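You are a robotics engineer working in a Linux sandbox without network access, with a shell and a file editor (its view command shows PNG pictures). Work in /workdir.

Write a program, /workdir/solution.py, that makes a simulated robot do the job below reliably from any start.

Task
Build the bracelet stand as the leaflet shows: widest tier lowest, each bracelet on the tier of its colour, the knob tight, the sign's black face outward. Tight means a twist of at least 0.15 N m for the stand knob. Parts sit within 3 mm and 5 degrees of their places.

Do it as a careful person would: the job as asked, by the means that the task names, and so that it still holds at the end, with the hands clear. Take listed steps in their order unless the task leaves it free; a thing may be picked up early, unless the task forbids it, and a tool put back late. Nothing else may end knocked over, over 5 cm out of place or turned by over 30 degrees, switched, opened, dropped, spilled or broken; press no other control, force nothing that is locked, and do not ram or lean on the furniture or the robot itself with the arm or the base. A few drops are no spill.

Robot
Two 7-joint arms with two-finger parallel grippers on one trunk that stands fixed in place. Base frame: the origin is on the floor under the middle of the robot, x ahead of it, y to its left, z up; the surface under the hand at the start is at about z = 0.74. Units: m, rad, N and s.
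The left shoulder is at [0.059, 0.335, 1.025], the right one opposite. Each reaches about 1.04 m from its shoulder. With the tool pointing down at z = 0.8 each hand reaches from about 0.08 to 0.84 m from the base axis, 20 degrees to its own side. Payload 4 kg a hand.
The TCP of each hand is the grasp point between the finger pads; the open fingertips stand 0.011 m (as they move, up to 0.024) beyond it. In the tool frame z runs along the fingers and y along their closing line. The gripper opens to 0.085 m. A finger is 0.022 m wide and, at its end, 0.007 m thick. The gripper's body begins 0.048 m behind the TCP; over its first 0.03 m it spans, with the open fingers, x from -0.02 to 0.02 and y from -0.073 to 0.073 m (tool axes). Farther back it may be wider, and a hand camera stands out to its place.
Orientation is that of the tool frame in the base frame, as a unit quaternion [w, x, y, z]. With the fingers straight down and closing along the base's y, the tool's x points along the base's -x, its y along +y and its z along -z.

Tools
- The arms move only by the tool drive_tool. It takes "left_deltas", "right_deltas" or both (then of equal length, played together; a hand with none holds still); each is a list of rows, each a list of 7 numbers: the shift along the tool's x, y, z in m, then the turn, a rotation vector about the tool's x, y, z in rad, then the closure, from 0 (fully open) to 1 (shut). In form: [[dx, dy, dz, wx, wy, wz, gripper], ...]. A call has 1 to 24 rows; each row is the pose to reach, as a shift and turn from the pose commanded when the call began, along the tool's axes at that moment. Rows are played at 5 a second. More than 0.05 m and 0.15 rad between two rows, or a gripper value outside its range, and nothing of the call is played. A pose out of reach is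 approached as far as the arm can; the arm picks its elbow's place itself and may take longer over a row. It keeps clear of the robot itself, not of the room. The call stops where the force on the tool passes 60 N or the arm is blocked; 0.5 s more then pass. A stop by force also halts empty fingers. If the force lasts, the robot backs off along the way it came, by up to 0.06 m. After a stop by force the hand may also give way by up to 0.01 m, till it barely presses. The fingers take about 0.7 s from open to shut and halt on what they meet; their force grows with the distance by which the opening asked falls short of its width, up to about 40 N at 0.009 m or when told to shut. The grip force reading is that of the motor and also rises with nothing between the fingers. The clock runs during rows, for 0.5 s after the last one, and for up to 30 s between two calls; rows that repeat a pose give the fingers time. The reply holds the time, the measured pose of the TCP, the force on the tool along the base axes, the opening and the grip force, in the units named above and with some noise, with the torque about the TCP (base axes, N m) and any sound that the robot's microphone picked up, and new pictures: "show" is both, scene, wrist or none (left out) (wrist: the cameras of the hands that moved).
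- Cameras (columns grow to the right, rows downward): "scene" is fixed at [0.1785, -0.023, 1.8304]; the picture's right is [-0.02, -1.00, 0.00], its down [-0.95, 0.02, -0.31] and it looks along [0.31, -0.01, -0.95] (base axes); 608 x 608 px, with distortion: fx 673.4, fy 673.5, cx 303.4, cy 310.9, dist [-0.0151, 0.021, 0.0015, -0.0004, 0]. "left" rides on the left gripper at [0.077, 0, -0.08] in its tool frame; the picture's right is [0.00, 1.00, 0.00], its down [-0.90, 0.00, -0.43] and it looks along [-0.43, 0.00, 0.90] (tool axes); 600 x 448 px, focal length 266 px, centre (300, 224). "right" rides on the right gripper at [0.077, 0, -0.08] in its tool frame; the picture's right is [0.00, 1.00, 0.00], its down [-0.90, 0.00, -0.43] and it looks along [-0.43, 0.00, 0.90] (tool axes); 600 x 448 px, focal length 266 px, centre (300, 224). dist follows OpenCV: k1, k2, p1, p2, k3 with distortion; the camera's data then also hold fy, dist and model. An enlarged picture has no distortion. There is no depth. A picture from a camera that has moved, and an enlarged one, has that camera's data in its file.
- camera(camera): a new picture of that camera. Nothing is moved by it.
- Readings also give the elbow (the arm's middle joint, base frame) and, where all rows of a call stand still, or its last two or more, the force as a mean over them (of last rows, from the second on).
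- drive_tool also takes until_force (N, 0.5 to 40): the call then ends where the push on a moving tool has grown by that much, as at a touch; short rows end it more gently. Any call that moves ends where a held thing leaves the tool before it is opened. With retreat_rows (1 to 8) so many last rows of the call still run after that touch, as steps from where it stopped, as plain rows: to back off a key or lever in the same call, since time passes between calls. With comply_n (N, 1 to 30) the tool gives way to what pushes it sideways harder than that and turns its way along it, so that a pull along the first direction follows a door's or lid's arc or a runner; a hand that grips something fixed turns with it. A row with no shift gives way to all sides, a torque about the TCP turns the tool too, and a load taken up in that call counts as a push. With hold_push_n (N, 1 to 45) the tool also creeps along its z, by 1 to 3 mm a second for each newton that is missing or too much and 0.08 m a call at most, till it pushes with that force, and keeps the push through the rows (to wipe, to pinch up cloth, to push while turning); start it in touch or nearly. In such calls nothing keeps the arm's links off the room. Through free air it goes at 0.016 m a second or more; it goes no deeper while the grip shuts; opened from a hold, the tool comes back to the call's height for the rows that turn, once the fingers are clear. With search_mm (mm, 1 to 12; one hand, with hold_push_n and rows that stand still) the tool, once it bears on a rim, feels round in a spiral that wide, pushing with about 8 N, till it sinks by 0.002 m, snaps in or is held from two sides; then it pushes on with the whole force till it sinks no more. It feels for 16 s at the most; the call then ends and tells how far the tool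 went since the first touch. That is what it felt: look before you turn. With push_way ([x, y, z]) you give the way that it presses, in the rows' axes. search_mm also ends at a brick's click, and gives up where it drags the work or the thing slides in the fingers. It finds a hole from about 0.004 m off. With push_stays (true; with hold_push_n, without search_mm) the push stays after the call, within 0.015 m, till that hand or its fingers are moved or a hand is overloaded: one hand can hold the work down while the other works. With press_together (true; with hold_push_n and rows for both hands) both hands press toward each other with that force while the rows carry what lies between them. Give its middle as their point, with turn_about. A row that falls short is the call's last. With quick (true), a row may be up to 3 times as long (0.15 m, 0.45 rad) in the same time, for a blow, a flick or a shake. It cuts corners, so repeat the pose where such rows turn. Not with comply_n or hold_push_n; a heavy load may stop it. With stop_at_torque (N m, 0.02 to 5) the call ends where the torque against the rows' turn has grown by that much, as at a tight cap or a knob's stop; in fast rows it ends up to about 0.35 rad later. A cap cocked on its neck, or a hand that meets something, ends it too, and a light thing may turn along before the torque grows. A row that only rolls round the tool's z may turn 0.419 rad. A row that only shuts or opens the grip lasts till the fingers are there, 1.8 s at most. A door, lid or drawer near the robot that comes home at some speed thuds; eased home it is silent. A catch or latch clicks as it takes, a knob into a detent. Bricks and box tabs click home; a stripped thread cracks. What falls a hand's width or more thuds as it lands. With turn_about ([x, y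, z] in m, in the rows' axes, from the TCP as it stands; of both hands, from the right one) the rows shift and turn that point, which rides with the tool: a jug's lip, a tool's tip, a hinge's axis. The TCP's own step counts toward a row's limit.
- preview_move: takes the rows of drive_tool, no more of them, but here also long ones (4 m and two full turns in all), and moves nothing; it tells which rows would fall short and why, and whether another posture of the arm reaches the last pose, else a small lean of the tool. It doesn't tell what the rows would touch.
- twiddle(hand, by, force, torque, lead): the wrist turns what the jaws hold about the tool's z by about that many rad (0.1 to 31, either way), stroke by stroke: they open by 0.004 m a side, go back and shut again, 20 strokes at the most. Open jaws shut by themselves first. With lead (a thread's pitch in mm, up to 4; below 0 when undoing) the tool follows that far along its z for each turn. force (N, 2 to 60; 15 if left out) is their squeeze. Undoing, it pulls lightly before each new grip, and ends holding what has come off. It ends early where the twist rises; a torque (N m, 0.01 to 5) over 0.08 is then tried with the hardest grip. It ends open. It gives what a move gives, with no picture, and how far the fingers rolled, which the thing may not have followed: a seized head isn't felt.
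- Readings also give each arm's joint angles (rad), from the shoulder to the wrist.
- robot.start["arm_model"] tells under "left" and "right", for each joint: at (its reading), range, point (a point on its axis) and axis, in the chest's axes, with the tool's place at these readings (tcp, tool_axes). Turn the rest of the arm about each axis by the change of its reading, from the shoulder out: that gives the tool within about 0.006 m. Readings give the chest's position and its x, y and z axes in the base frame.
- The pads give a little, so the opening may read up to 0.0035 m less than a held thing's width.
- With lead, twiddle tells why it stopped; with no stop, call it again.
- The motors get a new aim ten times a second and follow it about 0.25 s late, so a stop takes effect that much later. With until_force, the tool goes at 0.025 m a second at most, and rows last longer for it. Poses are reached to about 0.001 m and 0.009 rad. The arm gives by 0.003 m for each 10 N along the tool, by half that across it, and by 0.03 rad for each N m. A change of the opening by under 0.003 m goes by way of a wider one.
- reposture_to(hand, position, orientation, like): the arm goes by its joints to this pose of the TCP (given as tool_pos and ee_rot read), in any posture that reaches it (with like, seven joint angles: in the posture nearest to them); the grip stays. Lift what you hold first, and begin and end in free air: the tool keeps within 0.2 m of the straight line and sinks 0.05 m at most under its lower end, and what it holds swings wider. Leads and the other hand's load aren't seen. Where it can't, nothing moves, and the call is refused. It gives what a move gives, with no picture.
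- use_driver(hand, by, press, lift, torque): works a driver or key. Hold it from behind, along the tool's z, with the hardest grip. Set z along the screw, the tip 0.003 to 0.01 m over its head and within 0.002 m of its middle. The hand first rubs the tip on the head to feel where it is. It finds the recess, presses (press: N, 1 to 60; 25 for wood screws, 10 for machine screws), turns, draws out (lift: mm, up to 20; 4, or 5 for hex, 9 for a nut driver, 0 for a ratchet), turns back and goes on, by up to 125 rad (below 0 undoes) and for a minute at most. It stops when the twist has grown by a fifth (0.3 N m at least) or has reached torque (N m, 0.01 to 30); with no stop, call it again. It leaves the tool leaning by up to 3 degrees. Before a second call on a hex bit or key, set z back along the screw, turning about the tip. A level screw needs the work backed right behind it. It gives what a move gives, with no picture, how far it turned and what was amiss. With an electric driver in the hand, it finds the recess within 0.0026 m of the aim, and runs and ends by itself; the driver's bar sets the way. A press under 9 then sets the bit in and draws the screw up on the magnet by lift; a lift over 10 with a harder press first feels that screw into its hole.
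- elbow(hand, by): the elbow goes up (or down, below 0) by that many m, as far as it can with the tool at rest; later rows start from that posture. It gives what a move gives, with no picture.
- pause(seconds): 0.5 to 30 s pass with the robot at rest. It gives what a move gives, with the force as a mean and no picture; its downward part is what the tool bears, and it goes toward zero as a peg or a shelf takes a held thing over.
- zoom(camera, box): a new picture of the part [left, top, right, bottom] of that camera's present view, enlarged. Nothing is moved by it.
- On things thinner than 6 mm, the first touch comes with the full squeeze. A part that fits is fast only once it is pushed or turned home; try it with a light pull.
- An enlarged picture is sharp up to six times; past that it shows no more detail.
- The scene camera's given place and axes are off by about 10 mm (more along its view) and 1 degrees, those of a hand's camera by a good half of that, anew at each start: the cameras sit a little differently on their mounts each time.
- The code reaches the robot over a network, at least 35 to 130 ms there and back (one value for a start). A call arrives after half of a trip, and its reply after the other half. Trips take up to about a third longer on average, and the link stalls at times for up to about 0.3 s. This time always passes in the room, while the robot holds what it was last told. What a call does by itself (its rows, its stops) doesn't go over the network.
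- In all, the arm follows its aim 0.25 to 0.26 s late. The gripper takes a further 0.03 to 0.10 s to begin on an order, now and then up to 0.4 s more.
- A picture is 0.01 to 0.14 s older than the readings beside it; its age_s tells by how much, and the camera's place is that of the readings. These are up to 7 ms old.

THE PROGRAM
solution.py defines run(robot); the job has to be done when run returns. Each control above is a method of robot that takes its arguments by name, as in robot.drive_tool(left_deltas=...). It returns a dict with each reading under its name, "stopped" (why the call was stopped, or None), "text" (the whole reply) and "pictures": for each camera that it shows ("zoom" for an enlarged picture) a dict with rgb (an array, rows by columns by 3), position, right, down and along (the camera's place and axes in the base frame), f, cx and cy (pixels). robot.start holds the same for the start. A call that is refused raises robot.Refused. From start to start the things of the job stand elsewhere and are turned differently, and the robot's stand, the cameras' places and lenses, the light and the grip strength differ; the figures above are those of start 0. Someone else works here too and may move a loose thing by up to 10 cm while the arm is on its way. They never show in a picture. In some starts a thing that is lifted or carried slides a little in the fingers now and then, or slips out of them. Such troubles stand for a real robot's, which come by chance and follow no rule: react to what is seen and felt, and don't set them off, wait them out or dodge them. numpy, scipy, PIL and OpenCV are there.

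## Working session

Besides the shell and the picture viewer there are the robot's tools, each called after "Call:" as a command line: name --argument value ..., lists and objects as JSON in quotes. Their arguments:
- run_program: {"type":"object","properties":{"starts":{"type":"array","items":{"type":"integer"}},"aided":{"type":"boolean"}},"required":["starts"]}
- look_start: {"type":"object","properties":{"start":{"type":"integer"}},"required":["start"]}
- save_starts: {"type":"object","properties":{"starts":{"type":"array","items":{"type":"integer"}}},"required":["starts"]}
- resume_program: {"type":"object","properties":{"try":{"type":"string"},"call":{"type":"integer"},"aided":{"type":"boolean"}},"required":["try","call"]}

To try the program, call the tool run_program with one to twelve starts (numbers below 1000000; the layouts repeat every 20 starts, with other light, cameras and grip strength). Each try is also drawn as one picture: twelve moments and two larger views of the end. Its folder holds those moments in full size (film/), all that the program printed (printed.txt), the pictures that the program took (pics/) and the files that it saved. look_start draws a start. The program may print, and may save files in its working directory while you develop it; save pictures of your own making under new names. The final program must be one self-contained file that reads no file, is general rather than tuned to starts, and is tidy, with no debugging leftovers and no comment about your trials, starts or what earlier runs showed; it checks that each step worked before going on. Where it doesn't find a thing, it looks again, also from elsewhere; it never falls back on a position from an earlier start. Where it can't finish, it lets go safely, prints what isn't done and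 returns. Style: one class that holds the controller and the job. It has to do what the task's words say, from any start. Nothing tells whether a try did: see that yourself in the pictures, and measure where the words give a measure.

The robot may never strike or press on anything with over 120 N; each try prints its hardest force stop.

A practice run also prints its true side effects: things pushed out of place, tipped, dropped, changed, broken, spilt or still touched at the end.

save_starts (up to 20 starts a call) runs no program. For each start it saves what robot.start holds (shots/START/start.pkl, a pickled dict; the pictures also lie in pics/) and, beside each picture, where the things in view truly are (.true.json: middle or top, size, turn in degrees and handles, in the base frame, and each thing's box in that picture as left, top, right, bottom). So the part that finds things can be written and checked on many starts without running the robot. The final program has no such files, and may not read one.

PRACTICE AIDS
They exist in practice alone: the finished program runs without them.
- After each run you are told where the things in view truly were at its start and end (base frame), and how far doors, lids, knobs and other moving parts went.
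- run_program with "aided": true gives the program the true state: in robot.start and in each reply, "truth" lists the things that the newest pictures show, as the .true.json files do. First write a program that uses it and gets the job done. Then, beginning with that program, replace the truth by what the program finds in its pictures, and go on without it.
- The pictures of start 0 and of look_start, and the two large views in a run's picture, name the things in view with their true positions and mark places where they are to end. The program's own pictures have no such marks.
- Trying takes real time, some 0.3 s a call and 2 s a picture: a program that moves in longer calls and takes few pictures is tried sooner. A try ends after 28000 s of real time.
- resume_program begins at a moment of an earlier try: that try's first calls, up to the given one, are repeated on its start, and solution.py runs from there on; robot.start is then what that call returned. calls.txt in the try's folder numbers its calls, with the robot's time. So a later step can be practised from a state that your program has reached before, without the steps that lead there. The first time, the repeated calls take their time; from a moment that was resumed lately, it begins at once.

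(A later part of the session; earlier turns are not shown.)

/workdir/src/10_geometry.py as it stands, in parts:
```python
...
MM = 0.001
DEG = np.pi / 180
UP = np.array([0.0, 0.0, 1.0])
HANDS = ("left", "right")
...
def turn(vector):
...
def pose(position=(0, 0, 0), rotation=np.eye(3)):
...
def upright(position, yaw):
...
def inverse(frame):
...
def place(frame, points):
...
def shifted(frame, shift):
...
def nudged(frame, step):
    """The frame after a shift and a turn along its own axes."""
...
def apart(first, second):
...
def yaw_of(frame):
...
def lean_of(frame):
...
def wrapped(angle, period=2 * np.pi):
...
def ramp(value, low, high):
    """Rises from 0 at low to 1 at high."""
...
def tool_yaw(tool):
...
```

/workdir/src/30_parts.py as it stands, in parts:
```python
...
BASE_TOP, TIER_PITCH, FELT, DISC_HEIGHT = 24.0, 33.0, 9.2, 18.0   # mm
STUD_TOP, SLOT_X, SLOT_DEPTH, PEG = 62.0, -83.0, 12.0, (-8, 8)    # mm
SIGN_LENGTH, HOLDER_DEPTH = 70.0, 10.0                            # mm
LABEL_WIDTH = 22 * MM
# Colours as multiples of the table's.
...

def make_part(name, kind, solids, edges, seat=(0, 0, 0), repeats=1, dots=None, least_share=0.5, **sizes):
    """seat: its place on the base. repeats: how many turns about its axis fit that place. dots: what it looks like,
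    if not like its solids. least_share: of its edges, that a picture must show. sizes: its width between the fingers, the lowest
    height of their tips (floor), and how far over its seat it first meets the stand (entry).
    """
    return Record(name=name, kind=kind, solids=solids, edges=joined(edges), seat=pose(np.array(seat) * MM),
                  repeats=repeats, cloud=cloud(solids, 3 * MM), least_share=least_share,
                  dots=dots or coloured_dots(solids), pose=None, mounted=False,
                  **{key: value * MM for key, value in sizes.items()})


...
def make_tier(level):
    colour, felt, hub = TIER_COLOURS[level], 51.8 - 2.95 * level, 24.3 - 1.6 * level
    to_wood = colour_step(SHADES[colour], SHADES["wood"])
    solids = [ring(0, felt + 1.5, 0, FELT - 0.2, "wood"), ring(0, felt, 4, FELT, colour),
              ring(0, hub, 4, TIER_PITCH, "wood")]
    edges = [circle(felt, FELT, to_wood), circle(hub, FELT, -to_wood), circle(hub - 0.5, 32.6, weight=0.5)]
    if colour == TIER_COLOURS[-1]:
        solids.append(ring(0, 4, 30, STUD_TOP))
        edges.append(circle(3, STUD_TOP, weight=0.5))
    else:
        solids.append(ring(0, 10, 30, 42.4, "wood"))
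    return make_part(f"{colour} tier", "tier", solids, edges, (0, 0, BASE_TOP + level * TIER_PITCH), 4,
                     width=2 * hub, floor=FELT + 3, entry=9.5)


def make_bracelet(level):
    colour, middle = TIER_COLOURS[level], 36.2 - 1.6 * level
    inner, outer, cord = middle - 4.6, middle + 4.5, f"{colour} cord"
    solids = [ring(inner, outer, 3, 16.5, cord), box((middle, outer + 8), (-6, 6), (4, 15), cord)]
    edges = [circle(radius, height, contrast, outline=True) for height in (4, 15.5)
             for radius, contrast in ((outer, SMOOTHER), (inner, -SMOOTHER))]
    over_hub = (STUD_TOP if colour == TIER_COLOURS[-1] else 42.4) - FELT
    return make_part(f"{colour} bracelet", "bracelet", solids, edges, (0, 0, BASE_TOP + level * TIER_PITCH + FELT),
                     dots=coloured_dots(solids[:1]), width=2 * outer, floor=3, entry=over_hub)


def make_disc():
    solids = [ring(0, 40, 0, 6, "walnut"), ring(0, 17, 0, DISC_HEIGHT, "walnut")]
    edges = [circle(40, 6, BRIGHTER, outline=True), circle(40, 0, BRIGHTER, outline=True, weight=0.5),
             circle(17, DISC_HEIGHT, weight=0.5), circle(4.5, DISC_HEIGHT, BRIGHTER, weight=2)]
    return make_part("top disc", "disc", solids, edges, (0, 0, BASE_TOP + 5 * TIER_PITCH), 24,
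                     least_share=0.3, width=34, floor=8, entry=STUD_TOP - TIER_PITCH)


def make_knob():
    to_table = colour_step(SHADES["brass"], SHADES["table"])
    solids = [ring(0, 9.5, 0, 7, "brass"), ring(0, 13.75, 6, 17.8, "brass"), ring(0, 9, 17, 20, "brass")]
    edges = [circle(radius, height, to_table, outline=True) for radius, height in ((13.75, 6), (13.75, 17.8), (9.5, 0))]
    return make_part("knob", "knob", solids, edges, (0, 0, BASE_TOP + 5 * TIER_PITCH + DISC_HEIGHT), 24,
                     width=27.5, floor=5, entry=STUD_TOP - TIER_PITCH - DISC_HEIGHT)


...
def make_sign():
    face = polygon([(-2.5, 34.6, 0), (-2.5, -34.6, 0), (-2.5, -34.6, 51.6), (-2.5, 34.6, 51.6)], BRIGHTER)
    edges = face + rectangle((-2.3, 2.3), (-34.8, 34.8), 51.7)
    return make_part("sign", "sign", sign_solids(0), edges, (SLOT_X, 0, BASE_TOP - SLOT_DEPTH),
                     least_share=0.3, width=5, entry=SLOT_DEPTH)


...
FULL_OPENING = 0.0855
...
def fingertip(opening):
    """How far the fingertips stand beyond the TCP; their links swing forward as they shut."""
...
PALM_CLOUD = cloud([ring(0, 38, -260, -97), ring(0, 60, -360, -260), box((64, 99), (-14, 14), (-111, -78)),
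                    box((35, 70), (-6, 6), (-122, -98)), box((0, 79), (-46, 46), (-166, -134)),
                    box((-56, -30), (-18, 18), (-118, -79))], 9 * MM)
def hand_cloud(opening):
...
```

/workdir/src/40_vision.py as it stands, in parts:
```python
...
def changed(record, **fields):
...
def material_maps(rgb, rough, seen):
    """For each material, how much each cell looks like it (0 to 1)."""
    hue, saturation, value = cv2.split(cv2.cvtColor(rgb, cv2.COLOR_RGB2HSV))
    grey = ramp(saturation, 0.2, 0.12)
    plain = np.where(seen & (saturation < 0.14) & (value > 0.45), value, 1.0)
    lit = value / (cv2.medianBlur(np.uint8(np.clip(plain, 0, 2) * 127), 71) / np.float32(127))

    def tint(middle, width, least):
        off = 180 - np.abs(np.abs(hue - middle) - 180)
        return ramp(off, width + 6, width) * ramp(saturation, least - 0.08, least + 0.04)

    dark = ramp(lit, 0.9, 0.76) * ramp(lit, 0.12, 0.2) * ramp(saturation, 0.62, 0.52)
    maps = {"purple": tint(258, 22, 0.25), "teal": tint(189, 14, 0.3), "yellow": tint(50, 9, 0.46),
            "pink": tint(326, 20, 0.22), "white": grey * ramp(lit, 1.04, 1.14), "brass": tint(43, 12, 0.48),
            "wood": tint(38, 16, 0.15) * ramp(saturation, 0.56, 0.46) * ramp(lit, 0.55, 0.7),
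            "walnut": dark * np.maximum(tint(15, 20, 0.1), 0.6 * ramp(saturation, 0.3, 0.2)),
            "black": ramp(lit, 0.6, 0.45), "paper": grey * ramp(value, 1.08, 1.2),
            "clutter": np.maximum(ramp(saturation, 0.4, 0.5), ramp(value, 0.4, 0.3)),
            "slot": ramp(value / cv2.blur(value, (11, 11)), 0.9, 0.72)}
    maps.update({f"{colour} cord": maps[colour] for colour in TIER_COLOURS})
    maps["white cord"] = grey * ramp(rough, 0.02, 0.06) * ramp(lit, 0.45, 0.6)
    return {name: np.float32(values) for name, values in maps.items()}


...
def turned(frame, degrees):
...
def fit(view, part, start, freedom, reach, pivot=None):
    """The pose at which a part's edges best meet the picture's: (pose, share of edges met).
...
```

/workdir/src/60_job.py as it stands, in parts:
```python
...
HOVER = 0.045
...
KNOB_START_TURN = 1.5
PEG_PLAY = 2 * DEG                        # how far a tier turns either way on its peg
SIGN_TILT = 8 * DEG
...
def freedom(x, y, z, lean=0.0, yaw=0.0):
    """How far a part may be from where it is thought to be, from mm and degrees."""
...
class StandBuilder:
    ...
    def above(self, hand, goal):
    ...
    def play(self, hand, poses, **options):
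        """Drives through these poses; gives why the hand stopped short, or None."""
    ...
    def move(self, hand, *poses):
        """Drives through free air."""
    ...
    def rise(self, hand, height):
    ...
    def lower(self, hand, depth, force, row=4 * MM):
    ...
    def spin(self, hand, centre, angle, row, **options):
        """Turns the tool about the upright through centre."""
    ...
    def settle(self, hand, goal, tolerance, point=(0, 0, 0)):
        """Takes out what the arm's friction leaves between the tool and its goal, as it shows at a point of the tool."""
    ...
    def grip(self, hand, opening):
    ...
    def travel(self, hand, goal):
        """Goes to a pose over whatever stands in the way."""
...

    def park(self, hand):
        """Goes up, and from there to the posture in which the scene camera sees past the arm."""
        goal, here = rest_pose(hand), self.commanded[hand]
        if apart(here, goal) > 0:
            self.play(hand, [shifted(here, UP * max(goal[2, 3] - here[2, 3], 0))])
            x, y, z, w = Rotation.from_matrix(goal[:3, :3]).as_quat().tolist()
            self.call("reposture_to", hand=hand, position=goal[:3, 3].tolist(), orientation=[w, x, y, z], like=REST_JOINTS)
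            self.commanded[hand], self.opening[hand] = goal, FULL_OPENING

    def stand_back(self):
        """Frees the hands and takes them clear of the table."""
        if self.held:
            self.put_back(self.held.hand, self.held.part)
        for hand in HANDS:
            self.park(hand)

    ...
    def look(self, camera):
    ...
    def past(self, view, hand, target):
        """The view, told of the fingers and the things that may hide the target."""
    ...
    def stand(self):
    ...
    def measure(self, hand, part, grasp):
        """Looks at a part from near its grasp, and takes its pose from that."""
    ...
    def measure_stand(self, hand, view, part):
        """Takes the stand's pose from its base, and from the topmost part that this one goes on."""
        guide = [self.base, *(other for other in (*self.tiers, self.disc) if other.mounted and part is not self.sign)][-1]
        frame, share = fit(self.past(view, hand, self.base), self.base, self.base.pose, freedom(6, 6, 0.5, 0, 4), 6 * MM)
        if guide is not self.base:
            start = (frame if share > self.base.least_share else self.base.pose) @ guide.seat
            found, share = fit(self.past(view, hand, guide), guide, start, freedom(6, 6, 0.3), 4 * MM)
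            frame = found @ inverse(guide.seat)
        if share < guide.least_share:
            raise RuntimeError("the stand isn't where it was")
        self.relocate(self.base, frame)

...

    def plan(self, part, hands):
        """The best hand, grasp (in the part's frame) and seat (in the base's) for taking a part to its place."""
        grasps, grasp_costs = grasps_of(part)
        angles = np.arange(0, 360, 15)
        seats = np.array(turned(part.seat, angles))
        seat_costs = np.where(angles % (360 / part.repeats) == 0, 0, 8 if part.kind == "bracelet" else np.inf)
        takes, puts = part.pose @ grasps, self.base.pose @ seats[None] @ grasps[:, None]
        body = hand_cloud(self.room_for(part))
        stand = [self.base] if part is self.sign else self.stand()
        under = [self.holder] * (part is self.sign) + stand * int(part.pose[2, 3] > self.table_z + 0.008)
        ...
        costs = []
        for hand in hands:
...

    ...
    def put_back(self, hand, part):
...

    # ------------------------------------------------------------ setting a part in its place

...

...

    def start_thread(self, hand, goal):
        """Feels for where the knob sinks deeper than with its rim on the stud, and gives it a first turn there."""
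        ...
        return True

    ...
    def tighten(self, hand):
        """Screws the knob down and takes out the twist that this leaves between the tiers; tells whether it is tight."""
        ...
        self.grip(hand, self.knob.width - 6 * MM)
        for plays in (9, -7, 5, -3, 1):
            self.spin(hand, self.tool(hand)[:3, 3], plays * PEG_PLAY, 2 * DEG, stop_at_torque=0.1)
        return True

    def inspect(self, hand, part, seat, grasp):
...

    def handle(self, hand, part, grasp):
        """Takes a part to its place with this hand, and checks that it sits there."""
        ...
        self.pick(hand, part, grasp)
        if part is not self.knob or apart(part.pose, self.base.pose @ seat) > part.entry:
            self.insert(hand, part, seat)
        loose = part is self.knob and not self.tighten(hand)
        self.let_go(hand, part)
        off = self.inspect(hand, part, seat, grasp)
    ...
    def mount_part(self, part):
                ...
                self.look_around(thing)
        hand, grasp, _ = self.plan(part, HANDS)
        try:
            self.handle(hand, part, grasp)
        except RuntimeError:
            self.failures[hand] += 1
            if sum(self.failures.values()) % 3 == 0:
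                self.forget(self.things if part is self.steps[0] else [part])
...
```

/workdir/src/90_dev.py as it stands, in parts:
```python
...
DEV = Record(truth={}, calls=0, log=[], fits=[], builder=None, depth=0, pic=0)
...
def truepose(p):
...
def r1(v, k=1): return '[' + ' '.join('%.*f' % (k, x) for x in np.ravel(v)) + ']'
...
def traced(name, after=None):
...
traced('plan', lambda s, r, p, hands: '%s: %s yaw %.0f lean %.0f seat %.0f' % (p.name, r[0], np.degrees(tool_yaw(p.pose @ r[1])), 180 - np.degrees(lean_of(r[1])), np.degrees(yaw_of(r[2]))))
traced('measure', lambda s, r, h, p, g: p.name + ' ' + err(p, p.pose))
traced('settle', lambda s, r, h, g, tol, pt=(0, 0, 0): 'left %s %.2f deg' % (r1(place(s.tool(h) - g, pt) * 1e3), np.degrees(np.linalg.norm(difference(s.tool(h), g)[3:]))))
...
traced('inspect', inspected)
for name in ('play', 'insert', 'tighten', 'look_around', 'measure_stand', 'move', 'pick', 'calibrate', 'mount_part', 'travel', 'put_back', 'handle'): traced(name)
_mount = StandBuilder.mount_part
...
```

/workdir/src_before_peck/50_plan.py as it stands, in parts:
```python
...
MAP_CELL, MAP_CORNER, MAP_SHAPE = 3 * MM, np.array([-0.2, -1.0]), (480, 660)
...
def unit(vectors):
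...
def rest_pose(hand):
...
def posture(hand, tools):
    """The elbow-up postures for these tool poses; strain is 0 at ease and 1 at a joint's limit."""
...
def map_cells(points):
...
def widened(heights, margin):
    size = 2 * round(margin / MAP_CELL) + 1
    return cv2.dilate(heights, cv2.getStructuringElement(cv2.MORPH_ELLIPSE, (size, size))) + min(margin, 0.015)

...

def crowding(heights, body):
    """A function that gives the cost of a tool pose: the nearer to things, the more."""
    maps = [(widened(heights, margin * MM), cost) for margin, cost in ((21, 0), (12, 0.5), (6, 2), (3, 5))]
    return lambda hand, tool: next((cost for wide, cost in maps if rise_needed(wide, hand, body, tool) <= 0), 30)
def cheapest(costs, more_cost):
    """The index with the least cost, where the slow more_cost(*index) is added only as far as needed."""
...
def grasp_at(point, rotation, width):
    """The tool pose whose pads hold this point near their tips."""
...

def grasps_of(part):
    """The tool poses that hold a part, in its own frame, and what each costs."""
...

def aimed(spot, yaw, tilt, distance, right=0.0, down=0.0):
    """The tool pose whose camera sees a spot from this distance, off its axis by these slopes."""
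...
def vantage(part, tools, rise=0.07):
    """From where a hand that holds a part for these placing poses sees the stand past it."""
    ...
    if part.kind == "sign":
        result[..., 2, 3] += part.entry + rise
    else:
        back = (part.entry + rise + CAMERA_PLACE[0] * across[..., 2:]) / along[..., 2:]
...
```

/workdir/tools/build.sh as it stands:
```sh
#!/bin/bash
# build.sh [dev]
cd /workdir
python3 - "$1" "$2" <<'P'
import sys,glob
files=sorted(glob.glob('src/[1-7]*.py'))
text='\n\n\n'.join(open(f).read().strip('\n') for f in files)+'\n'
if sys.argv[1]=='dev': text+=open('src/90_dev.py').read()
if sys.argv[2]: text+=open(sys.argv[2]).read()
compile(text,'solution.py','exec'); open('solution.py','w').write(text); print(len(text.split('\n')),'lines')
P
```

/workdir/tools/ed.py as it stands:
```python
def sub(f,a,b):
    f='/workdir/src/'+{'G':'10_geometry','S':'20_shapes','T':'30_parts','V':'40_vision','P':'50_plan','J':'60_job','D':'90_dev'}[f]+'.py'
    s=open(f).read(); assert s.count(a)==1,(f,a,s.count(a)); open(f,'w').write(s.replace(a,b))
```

View /tmp/a.png

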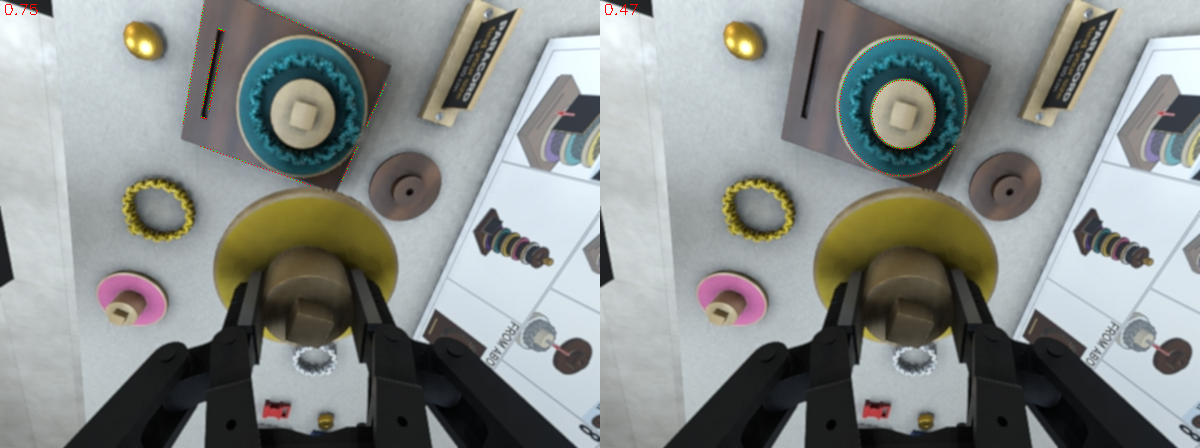

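```bash
cd /workdir && rm -rf src_018 && cp -r src src_018 && python3 - <<'E'
exec(open('tools/ed.py').read())
sub('T','dots=None, least_share=0.5, **sizes','dots=None, least_share=0.4, **sizes')
sub('T','least_share=0.3, width=5, entry=SLOT_DEPTH)','least_share=0.3, width=5, floor=22, waist=30, entry=SLOT_DEPTH)')
sub('T','width=2 * hub, floor=FELT + 3, entry=9.5)','width=2 * hub, floor=FELT + 3, waist=23, entry=9.5)')
sub('T','width=2 * outer, floor=3, entry=over_hub)','width=2 * outer, floor=3, waist=10, entry=over_hub)')
sub('T','width=34, floor=8, entry=','width=34, floor=8, waist=15, entry=')
sub('T','width=27.5, floor=5, entry=','width=27.5, floor=5, waist=12, entry=')
# lighting
sub('V','np.uint8(np.clip(plain, 0, 2) * 127), 71)','np.uint8(np.clip(plain, 0, 2) * 127), 111)')
# plan helpers
sub('P','(size, size))) + min(margin, 0.015)','(size, size))) + min(margin, 0.02)')
sub('P','''def crowding(heights, body):
    """A function that gives the cost of a tool pose: the nearer to things, the more."""
    maps = [(widened(heights, margin * MM), cost)''','''def crowding(heights, body, level=0.0):
    """A function that gives the cost of a tool pose: the nearer to things that rise over this level, the more."""
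    heights = heights * (heights > level)
    maps = [(widened(heights, margin * MM), cost)''')
sub('P','''def grasps_of(part):''','''def width_of(part, grasp):
    """How wide a part is between the fingers; the sign may be held by its faces or by its ends."""
    return SIGN_LENGTH * MM if part.kind == "sign" and abs(grasp[1, 1]) > 0.5 else part.width


def room_for(width):
    return min(width + (10 if width < 12 * MM else 20) * MM, FULL_OPENING)


def lowest(points, frames):
    """The height of the lowest of these points, in each of these frames."""
    return (frames[..., 2, :3] @ points.T).min(-1) + frames[..., 2, 3]


def grasps_of(part):''')
sub('P','''def aimed(''','''def turning_grasps(part, ground):
    """The tool poses that close along a part's y axis at any tilt, clear of the ground, in the part's frame."""
    grasps, across = [], part.pose[:3, 1]
    for closing in (across, -across):
        down = unit(closing * closing[2] - UP)
        for tilt in np.arange(-60, 61, 10) * DEG:
            rotation = turn(closing * tilt) @ np.c_[np.cross(closing, down), closing, down]
            width = width_of(part, inverse(part.pose) @ pose(rotation=rotation))
            tool = grasp_at(place(part.pose, UP * part.waist), rotation, width)
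            tips = np.array([(x * MM, y * width / 2, fingertip(width)) for x in (-11, 11) for y in (-1.1, 1.1)])
            grasps.append(inverse(part.pose) @ shifted(tool, UP * max(ground + 1.5 * MM - lowest(tips, tool), 0)))
    return np.array(grasps)


def resting_poses(part, spot, yaws):
    """The poses at a spot in which a part is upright or, if it is now upside down, on its side."""
    tilts = (-np.pi / 2, np.pi / 2) if lean_of(part.pose) > 135 * DEG else (0,)
    rests = [upright(spot, yaw) @ pose(rotation=turn((0, tilt, 0))) for yaw in yaws for tilt in tilts]
    return np.array([shifted(rest, UP * (spot[2] - lowest(part.cloud, rest)) * bool(tilts[0])) for rest in rests])


def aimed(''')
sub('P','''        result[..., 2, 3] += part.entry + rise
''','''        result[..., :3, 3] += UP * (part.entry + 0.04) - rise * unit(along * (1, 1, 0))
''')
s=open('src/60_job.py').read()
a=s.index('    def plan(self, part, hands):'); b=s.index('    # ------------------------------------------------------------ setting a part in its place')
s=s[:a]+'''    def easiest(self, part, hands, grasps, places, cost_for):
        """The hand and the indices of the grasp and the place with which a part is moved most easily.

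        cost_for(hand, tools) gives what else the tool poses cost that put it down, by grasp and place.
        """
        takes, puts, costs = part.pose @ grasps, places[None] @ grasps[:, None], []
        for hand in hands:
            take, put = posture(hand, takes[:, None]), posture(hand, puts)
            rolls = np.abs(take.roll - put.roll) + np.abs(take.roll - posture(hand, self.commanded[hand]).roll)
            costs.append(take.effort + put.effort + 0.1 * rolls + self.failures[hand] + cost_for(hand, puts))
        body, heights = hand_cloud(room_for(width_of(part, grasps[0]))), self.heights(part)
        crowd_take, crowd_put = (crowding(heights, body, frame[2, 3] + part.floor - 2 * MM if lean_of(frame) < TIPPED
                                          else lowest(part.cloud, frame) + 3 * MM) for frame in (part.pose, places[0]))
        side, *indices = cheapest(np.array(costs), lambda i, j, k: crowd_take(hands[i], takes[j]) + crowd_put(hands[i], puts[j, k]))
        return hands[side], *indices

    def plan(self, part, hands):
        """The best hand, grasp (in the part's frame) and seat (in the base's) for taking a part to the stand."""
        grasps, grasp_costs = grasps_of(part)
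        angles = np.arange(0, 360, 15)
        seats = np.array(turned(part.seat, angles))
        seat_costs = np.where(angles % (360 / part.repeats) == 0, 0, 8 if part.kind == "bracelet" else np.inf)

        def cost_for(hand, puts):
            threading = np.maximum(KNOB_START_TURN - posture(hand, puts).roll - 2.5, 0) * (part is self.knob)
            return posture(hand, vantage(part, puts)).effort + 3 * threading + grasp_costs[:, None] + seat_costs

        hand, grasp, seat = self.easiest(part, hands, grasps, self.base.pose @ seats, cost_for)
        return hand, grasps[grasp], seats[seat]

    def plan_turning(self, part, hands):
        """The best hand, grasp and pose on the table for setting a part the right way up and round."""
        grasps = turning_grasps(part, max(lowest(part.cloud, part.pose), self.table_z))
        rests = resting_poses(part, self.clear_spot(part), yaw_of(self.base.pose) + np.arange(0, 360, 30) * DEG)
        askew = np.array([self.awkward(changed(part, pose=rest)) for rest in rests])

        def awkwardness(tools):
            return 3 * (1 + tools[..., 2, 2]) + 30 * ramp(lowest(PALM_CLOUD, tools) - self.table_z, 0.02, 0.005)

        hand, grasp, rest = self.easiest(part, hands, grasps, rests, lambda _, puts: (
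            awkwardness(part.pose @ grasps[:, None]) + awkwardness(puts) + 5 * askew))
        return hand, grasps[grasp], rests[rest]

    def awkward(self, part):
        """Whether a part has to be turned before one grasp can take it to the stand."""
        reversed_sign = part.kind == "sign" and abs(wrapped(yaw_of(part.pose) - yaw_of(self.base.pose))) > 65 * DEG
        return lean_of(part.pose) > TIPPED or reversed_sign

    def clear_spot(self, part):
        """A spot on the table near a part, with room all round."""
        room = cv2.distanceTransform(np.uint8(self.heights(part) == 0), cv2.DIST_L2, 5) * MAP_CELL
        spots = np.mgrid[0.3:0.62:0.01, -0.4:0.32:0.01, self.table_z:self.table_z + 1].reshape(3, -1).T
        merit = np.minimum(room[map_cells(spots)], 0.15) - 0.15 * np.linalg.norm(spots - part.pose[:3, 3], axis=1)
        return spots[np.argmax(merit)]

    def fetch(self, part, planner):
        """Measures and grips a part; gives the hand, grasp and place that the planner found best."""
        hand, grasp, _ = planner(part, HANDS)
        if lean_of(part.pose) < TIPPED:
            self.measure(hand, part, part.pose @ grasp)
        _, grasp, target = planner(part, [hand])
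        self.pick(hand, part, grasp)
        return hand, grasp, target

    def pick(self, hand, part, grasp):
        """Grips a measured part, after a look at whether it is still there."""
        goal, width = part.pose @ grasp, width_of(part, grasp)
        self.opening[hand] = room_for(width)
        self.travel(hand, shifted(goal, UP * HOVER))
        found, share = fit(self.past(self.look(hand), hand, part), part, part.pose, freedom(5, 5, 0.3), 3 * MM)
        if lean_of(part.pose) < TIPPED and (share < 0.25 or apart(found, part.pose) > 3.5 * MM):
            raise RuntimeError("it has been moved")
        near = shifted(goal, UP * 0.022)
        self.move(hand, near)
        self.settle(hand, near, np.clip((self.opening[hand] - width) / 8, 0.6 * MM, 1.5 * MM))
        if self.lower(hand, self.above(hand, goal), 8) and self.above(hand, goal) > 2 * MM:
            raise RuntimeError("the fingers met something on their way down")
        self.grip(hand, width - 16 * MM)
        if abs(self.width(hand) - width + 1.2 * MM) > (7 if part.kind == "bracelet" else 3) * MM:
            self.let_go(hand, part)
            raise RuntimeError("the fingers didn't close on it")
        local = inverse(self.tool(hand)) @ part.pose
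        local[1, 3] = 0
        self.held = Record(hand=hand, part=part, local=local, width=self.width(hand))

    def let_go(self, hand, part):
        self.held = None
        self.grip(hand, room_for(self.width(hand)))
        self.rise(hand, HOVER + part.entry / 2)

    def put_down(self, hand, part, rests):
        """Puts the held part on the table, in the one of these poses that suits the arm best."""
        goals = rests @ inverse(self.held.local)
        crowd = crowding(self.heights(part), hand_cloud(room_for(self.held.width)))
        goal = goals[cheapest(posture(hand, goals).effort, lambda i: crowd(hand, goals[i]))]
        self.lower(hand, -0.025, 20)
        self.travel(hand, shifted(goal, UP * 0.025))
        self.lower(hand, 0.035, 4, 2.5 * MM)
        part.pose = shifted(part.pose, UP * (self.table_z - lowest(part.cloud, part.pose) + lowest(part.cloud, np.eye(4))))
        self.let_go(hand, part)

'''+s[b:]
a=s.index('    def handle(self, hand, part, grasp):'); b=s.index('        if part is not self.knob or apart(part.pose')
s=s[:a]+'''    def handle(self, part):
        """Takes a part to its place, and checks that it sits there."""
        for _ in range(3):
            if self.awkward(part):
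                hand, _, rest = self.fetch(part, self.plan_turning)
                self.put_down(hand, part, rest[None])
                self.park(hand)
        hand, grasp, seat = self.fetch(part, self.plan)
'''+s[b:]
open('src/60_job.py','w').write(s)
sub('J','''        hand, grasp, _ = self.plan(part, HANDS)
        try:
            self.handle(hand, part, grasp)
        except RuntimeError:
            self.failures[hand] += 1
''','''        try:
            self.handle(part)
        except RuntimeError:
            for hand in HANDS:
                self.failures[hand] += not self.parked(hand)
''')
sub('J','''        goal, here = rest_pose(hand), self.commanded[hand]
        if apart(here, goal) > 0:
            self.play(hand, [shifted(here, UP * max(goal[2, 3] - here[2, 3], 0))])
''','''        if not self.parked(hand):
            goal, here = rest_pose(hand), self.commanded[hand]
            high = shifted(here, UP * max(goal[2, 3] - here[2, 3], 0))
            if self.play(hand, [high]):       # a part that has just slipped out stops the first move
                self.play(hand, [high])
''')
sub('J','''    def park(self, hand):''','''    def parked(self, hand):
        return apart(self.commanded[hand], rest_pose(hand)) == 0

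    def park(self, hand):''')
sub('J','''            self.put_back(self.held.hand, self.held.part)
''','''            part = self.held.part
            self.put_down(self.held.hand, part, resting_poses(part, self.clear_spot(part), np.arange(0, 360, 30) * DEG))
''')
sub('J','PEG_PLAY = 2 * DEG                        #','TIPPED = 8 * DEG                          # the lean from which a part no longer counts as upright\nPEG_PLAY = 2.25 * DEG                     #')
sub('J','''        for plays in (9, -7, 5, -3, 1):
            self.spin(hand, self.tool(hand)[:3, 3], plays * PEG_PLAY, 2 * DEG, stop_at_torque=0.1)
        return True
''','''        self.untwist(hand, self.tool(hand)[:3, 3], len(self.tiers))
        return True
''')
sub('J','''    def start_thread(self, hand, goal):''','''    def untwist(self, hand, centre, count):
        """Turns so many tiers from the clockwise end of their play to its middle, the lowest first."""
        for stroke in range(count):
            plays = (2 * (count - stroke) - 1) * (-1) ** stroke
            self.spin(hand, centre, plays * PEG_PLAY, 1.5 * DEG, stop_at_torque=0.12)

    def align(self, hand, tier):
        """Feels for the end of the stack's play, so as to leave this tier and those under it square with the base."""
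        count = self.tiers.index(tier) + 1
        self.spin(hand, tier.pose[:3, 3], -(2 * count + 1) * PEG_PLAY, 0.7 * DEG, stop_at_torque=0.1)
        self.untwist(hand, tier.pose[:3, 3], count)

    def start_thread(self, hand, goal):''')
sub('J','''        loose = part is self.knob and not self.tighten(hand)
''','''        if part.kind == "tier":
            self.align(hand, part)
        loose = part is self.knob and not self.tighten(hand)
''')
sub('J','''        frame, share = fit(self.past(view, hand, self.base), self.base, self.base.pose, freedom(6, 6, 0.5, 0, 4), 6 * MM)
''','''        base_view = self.past(view, hand, self.base)
        starts = [nudged(self.base.pose, np.r_[x, y, 0, 0, 0, 0] * MM) for x, y in ((0, 0), (8, 8), (8, -8), (-8, 8), (-8, -8))]
        frame, share = max((fit(base_view, self.base, start, freedom(6, 6, 0.5, 0, 4), 6 * MM) for start in starts),
                           key=lambda result: result[1] - 5 * apart(result[0], self.base.pose))
''')
sub('T','SIGN_LENGTH, HOLDER_DEPTH = 70.0, 10.0                            # mm\n','SIGN_LENGTH = 70.0                                                # mm\n')
sub('D',"'travel', 'put_back', 'handle')","'travel', 'put_down', 'handle', 'fetch')")
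sub('D',"traced('measure', lambda","traced('plan_turning', lambda s, r, p, hands: '%s: %s yaw %.0f lean %.0f -> yaw %.0f lean %.0f at %s' % (p.name, r[0], np.degrees(tool_yaw(p.pose @ r[1])), 180 - np.degrees(lean_of(p.pose @ r[1])), np.degrees(tool_yaw(r[2] @ r[1])), 180 - np.degrees(lean_of(r[2] @ r[1])), r1(r[2][:3, 3] * 1e3, 0)))\ntraced('align', lambda s, r, h, p: ' '.join('%.0f' % np.degrees(wrapped(yaw_of(truepose(t)) - yaw_of(truepose(s.base)), np.pi / 2)) for t in s.tiers[:s.tiers.index(p) + 1]) if DEV.truth else '')\ntraced('measure', lambda")
E
tools/build.sh dev; cat tools/plancheck.py; ls runs/018_start106/state*
```

```text
1687 lines
exec(open('/workdir/tools/dev.py').read())
import sys
class Fake:
    def __init__(s,i): s.start=pickle.load(open(f'/workdir/shots/{i}/start.pkl','rb'))
def truth(i):
    T={}
    for c in ('scene','left','right'):
        for t in json.load(open(f'/workdir/shots/{i}/pics/000_{c}.true.json'))['things']: T[t['name']]=t
    return T
class B(StandBuilder):
    def move(s,h,*p):
        rows=np.array(in_rows([s.commanded[h],*p])); e=posture(h,rows).effort
        s.worst=max(s.worst,e.max()); e.max()>20 and print('  leg',*['%s y%.0f l%.0f st%.2f r%.1f e%.0f;'%(r1(T[:3,3],2),np.degrees(tool_yaw(T)),180-np.degrees(lean_of(T)),np.linalg.norm(posture(h,T).wrist-shoulder_of(h)),posture(h,T).roll,posture(h,T).effort) for T in rows[::2]],sep='\n     '); s.legs.append('%.1f'%e.max()); s.commanded[h]=p[-1]
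for i in map(int,sys.argv[1].split(',')) if len(sys.argv)>1 else range(20):
    b=B(Fake(i)); T=truth(i); b.doubt=0
    for t in b.things:
        if TN(t) in T: t.pose=truepose(t,T[TN(t)])
    if b.base.pose is None: print(i,'no base'); continue
    out=[]
    for p in b.steps:
        if p.pose is not None and (len(sys.argv)<3 or p.kind in sys.argv[2]):
            b.worst=0; b.legs=[]
            for h in HANDS: b.commanded[h]=rest_pose(h); b.opening[h]=FULL_OPENING
            h,g,seat=b.plan(p,HANDS)
            v=b.viewpoint(h,p,p.pose@g); b.travel(h,v)
            _,g,seat=b.plan(p,[h]); b.opening[h]=b.room_for(p)
            b.travel(h,shifted(p.pose@g,UP*HOVER)); b.move(h,p.pose@g)
            ct=crowding(b.heights(p,b.holder) if p is b.sign else b.heights(p),hand_cloud(b.opening[h]))(h,p.pose@g)
            cv=crowding(b.heights(),hand_cloud(FULL_OPENING))(h,v)
            b.held=Record(part=p,local=inverse(g)); b.rise(h,0.03)
            b.travel(h,vantage(p,b.placing(seat))); b.move(h,b.placing(seat))
            cp=crowding(b.heights(p,*([b.base] if p is b.sign else b.stand())),hand_cloud(b.opening[h]))(h,b.placing(seat))
            b.held=None
            if b.worst>0.8 or max(ct,cv,cp)>0.6 or p is b.sign or abs(yaw_of(seat))>0.01 and p.kind=='bracelet':
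                out.append('%s %s yaw %.0f lean %.0f seat %.0f legs %s crowd v%s t%s p%s view %.0f/%.0f'%(p.name,h,np.degrees(tool_yaw(p.pose@g)),180-np.degrees(lean_of(g)),np.degrees(yaw_of(seat)),' '.join(b.legs),cv,ct,cp,np.degrees(tool_yaw(v)),180-np.degrees(lean_of(v))))
        p.pose=b.base.pose@p.seat; p.mounted=True
    print(i,'\n   '.join(out),flush=True)
runs/018_start106/state_133.pkl
runs/018_start106/state_164.pkl
runs/018_start106/state_211.pkl
runs/018_start106/state_228.pkl
runs/018_start106/state_244.pkl
runs/018_start106/state_271.pkl
runs/018_start106/state_316.pkl
runs/018_start106/state_345.pkl
runs/018_start106/state_373.pkl
runs/018_start106/state_399.pkl
runs/018_start106/state_428.pkl
runs/018_start106/state_455.pkl
runs/018_start106/state_502.pkl
runs/018_start106/state_56.pkl
runs/018_start106/state_607.pkl
runs/018_start106/state_619.pkl
runs/018_start106/state_721.pkl
runs/018_start106/state_757.pkl
runs/018_start106/state_85.pkl
```

```bash
cd /workdir && ls && wc -l src/*.py
```

```text
exp
pics
runs
shots
solution.py
src
src_018
src_before_peck
start0
tools
   97 src/10_geometry.py
   99 src/20_shapes.py
  137 src/30_parts.py
  324 src/40_vision.py
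  240 src/50_plan.py
  669 src/60_job.py
  120 src/90_dev.py
 1686 total
```

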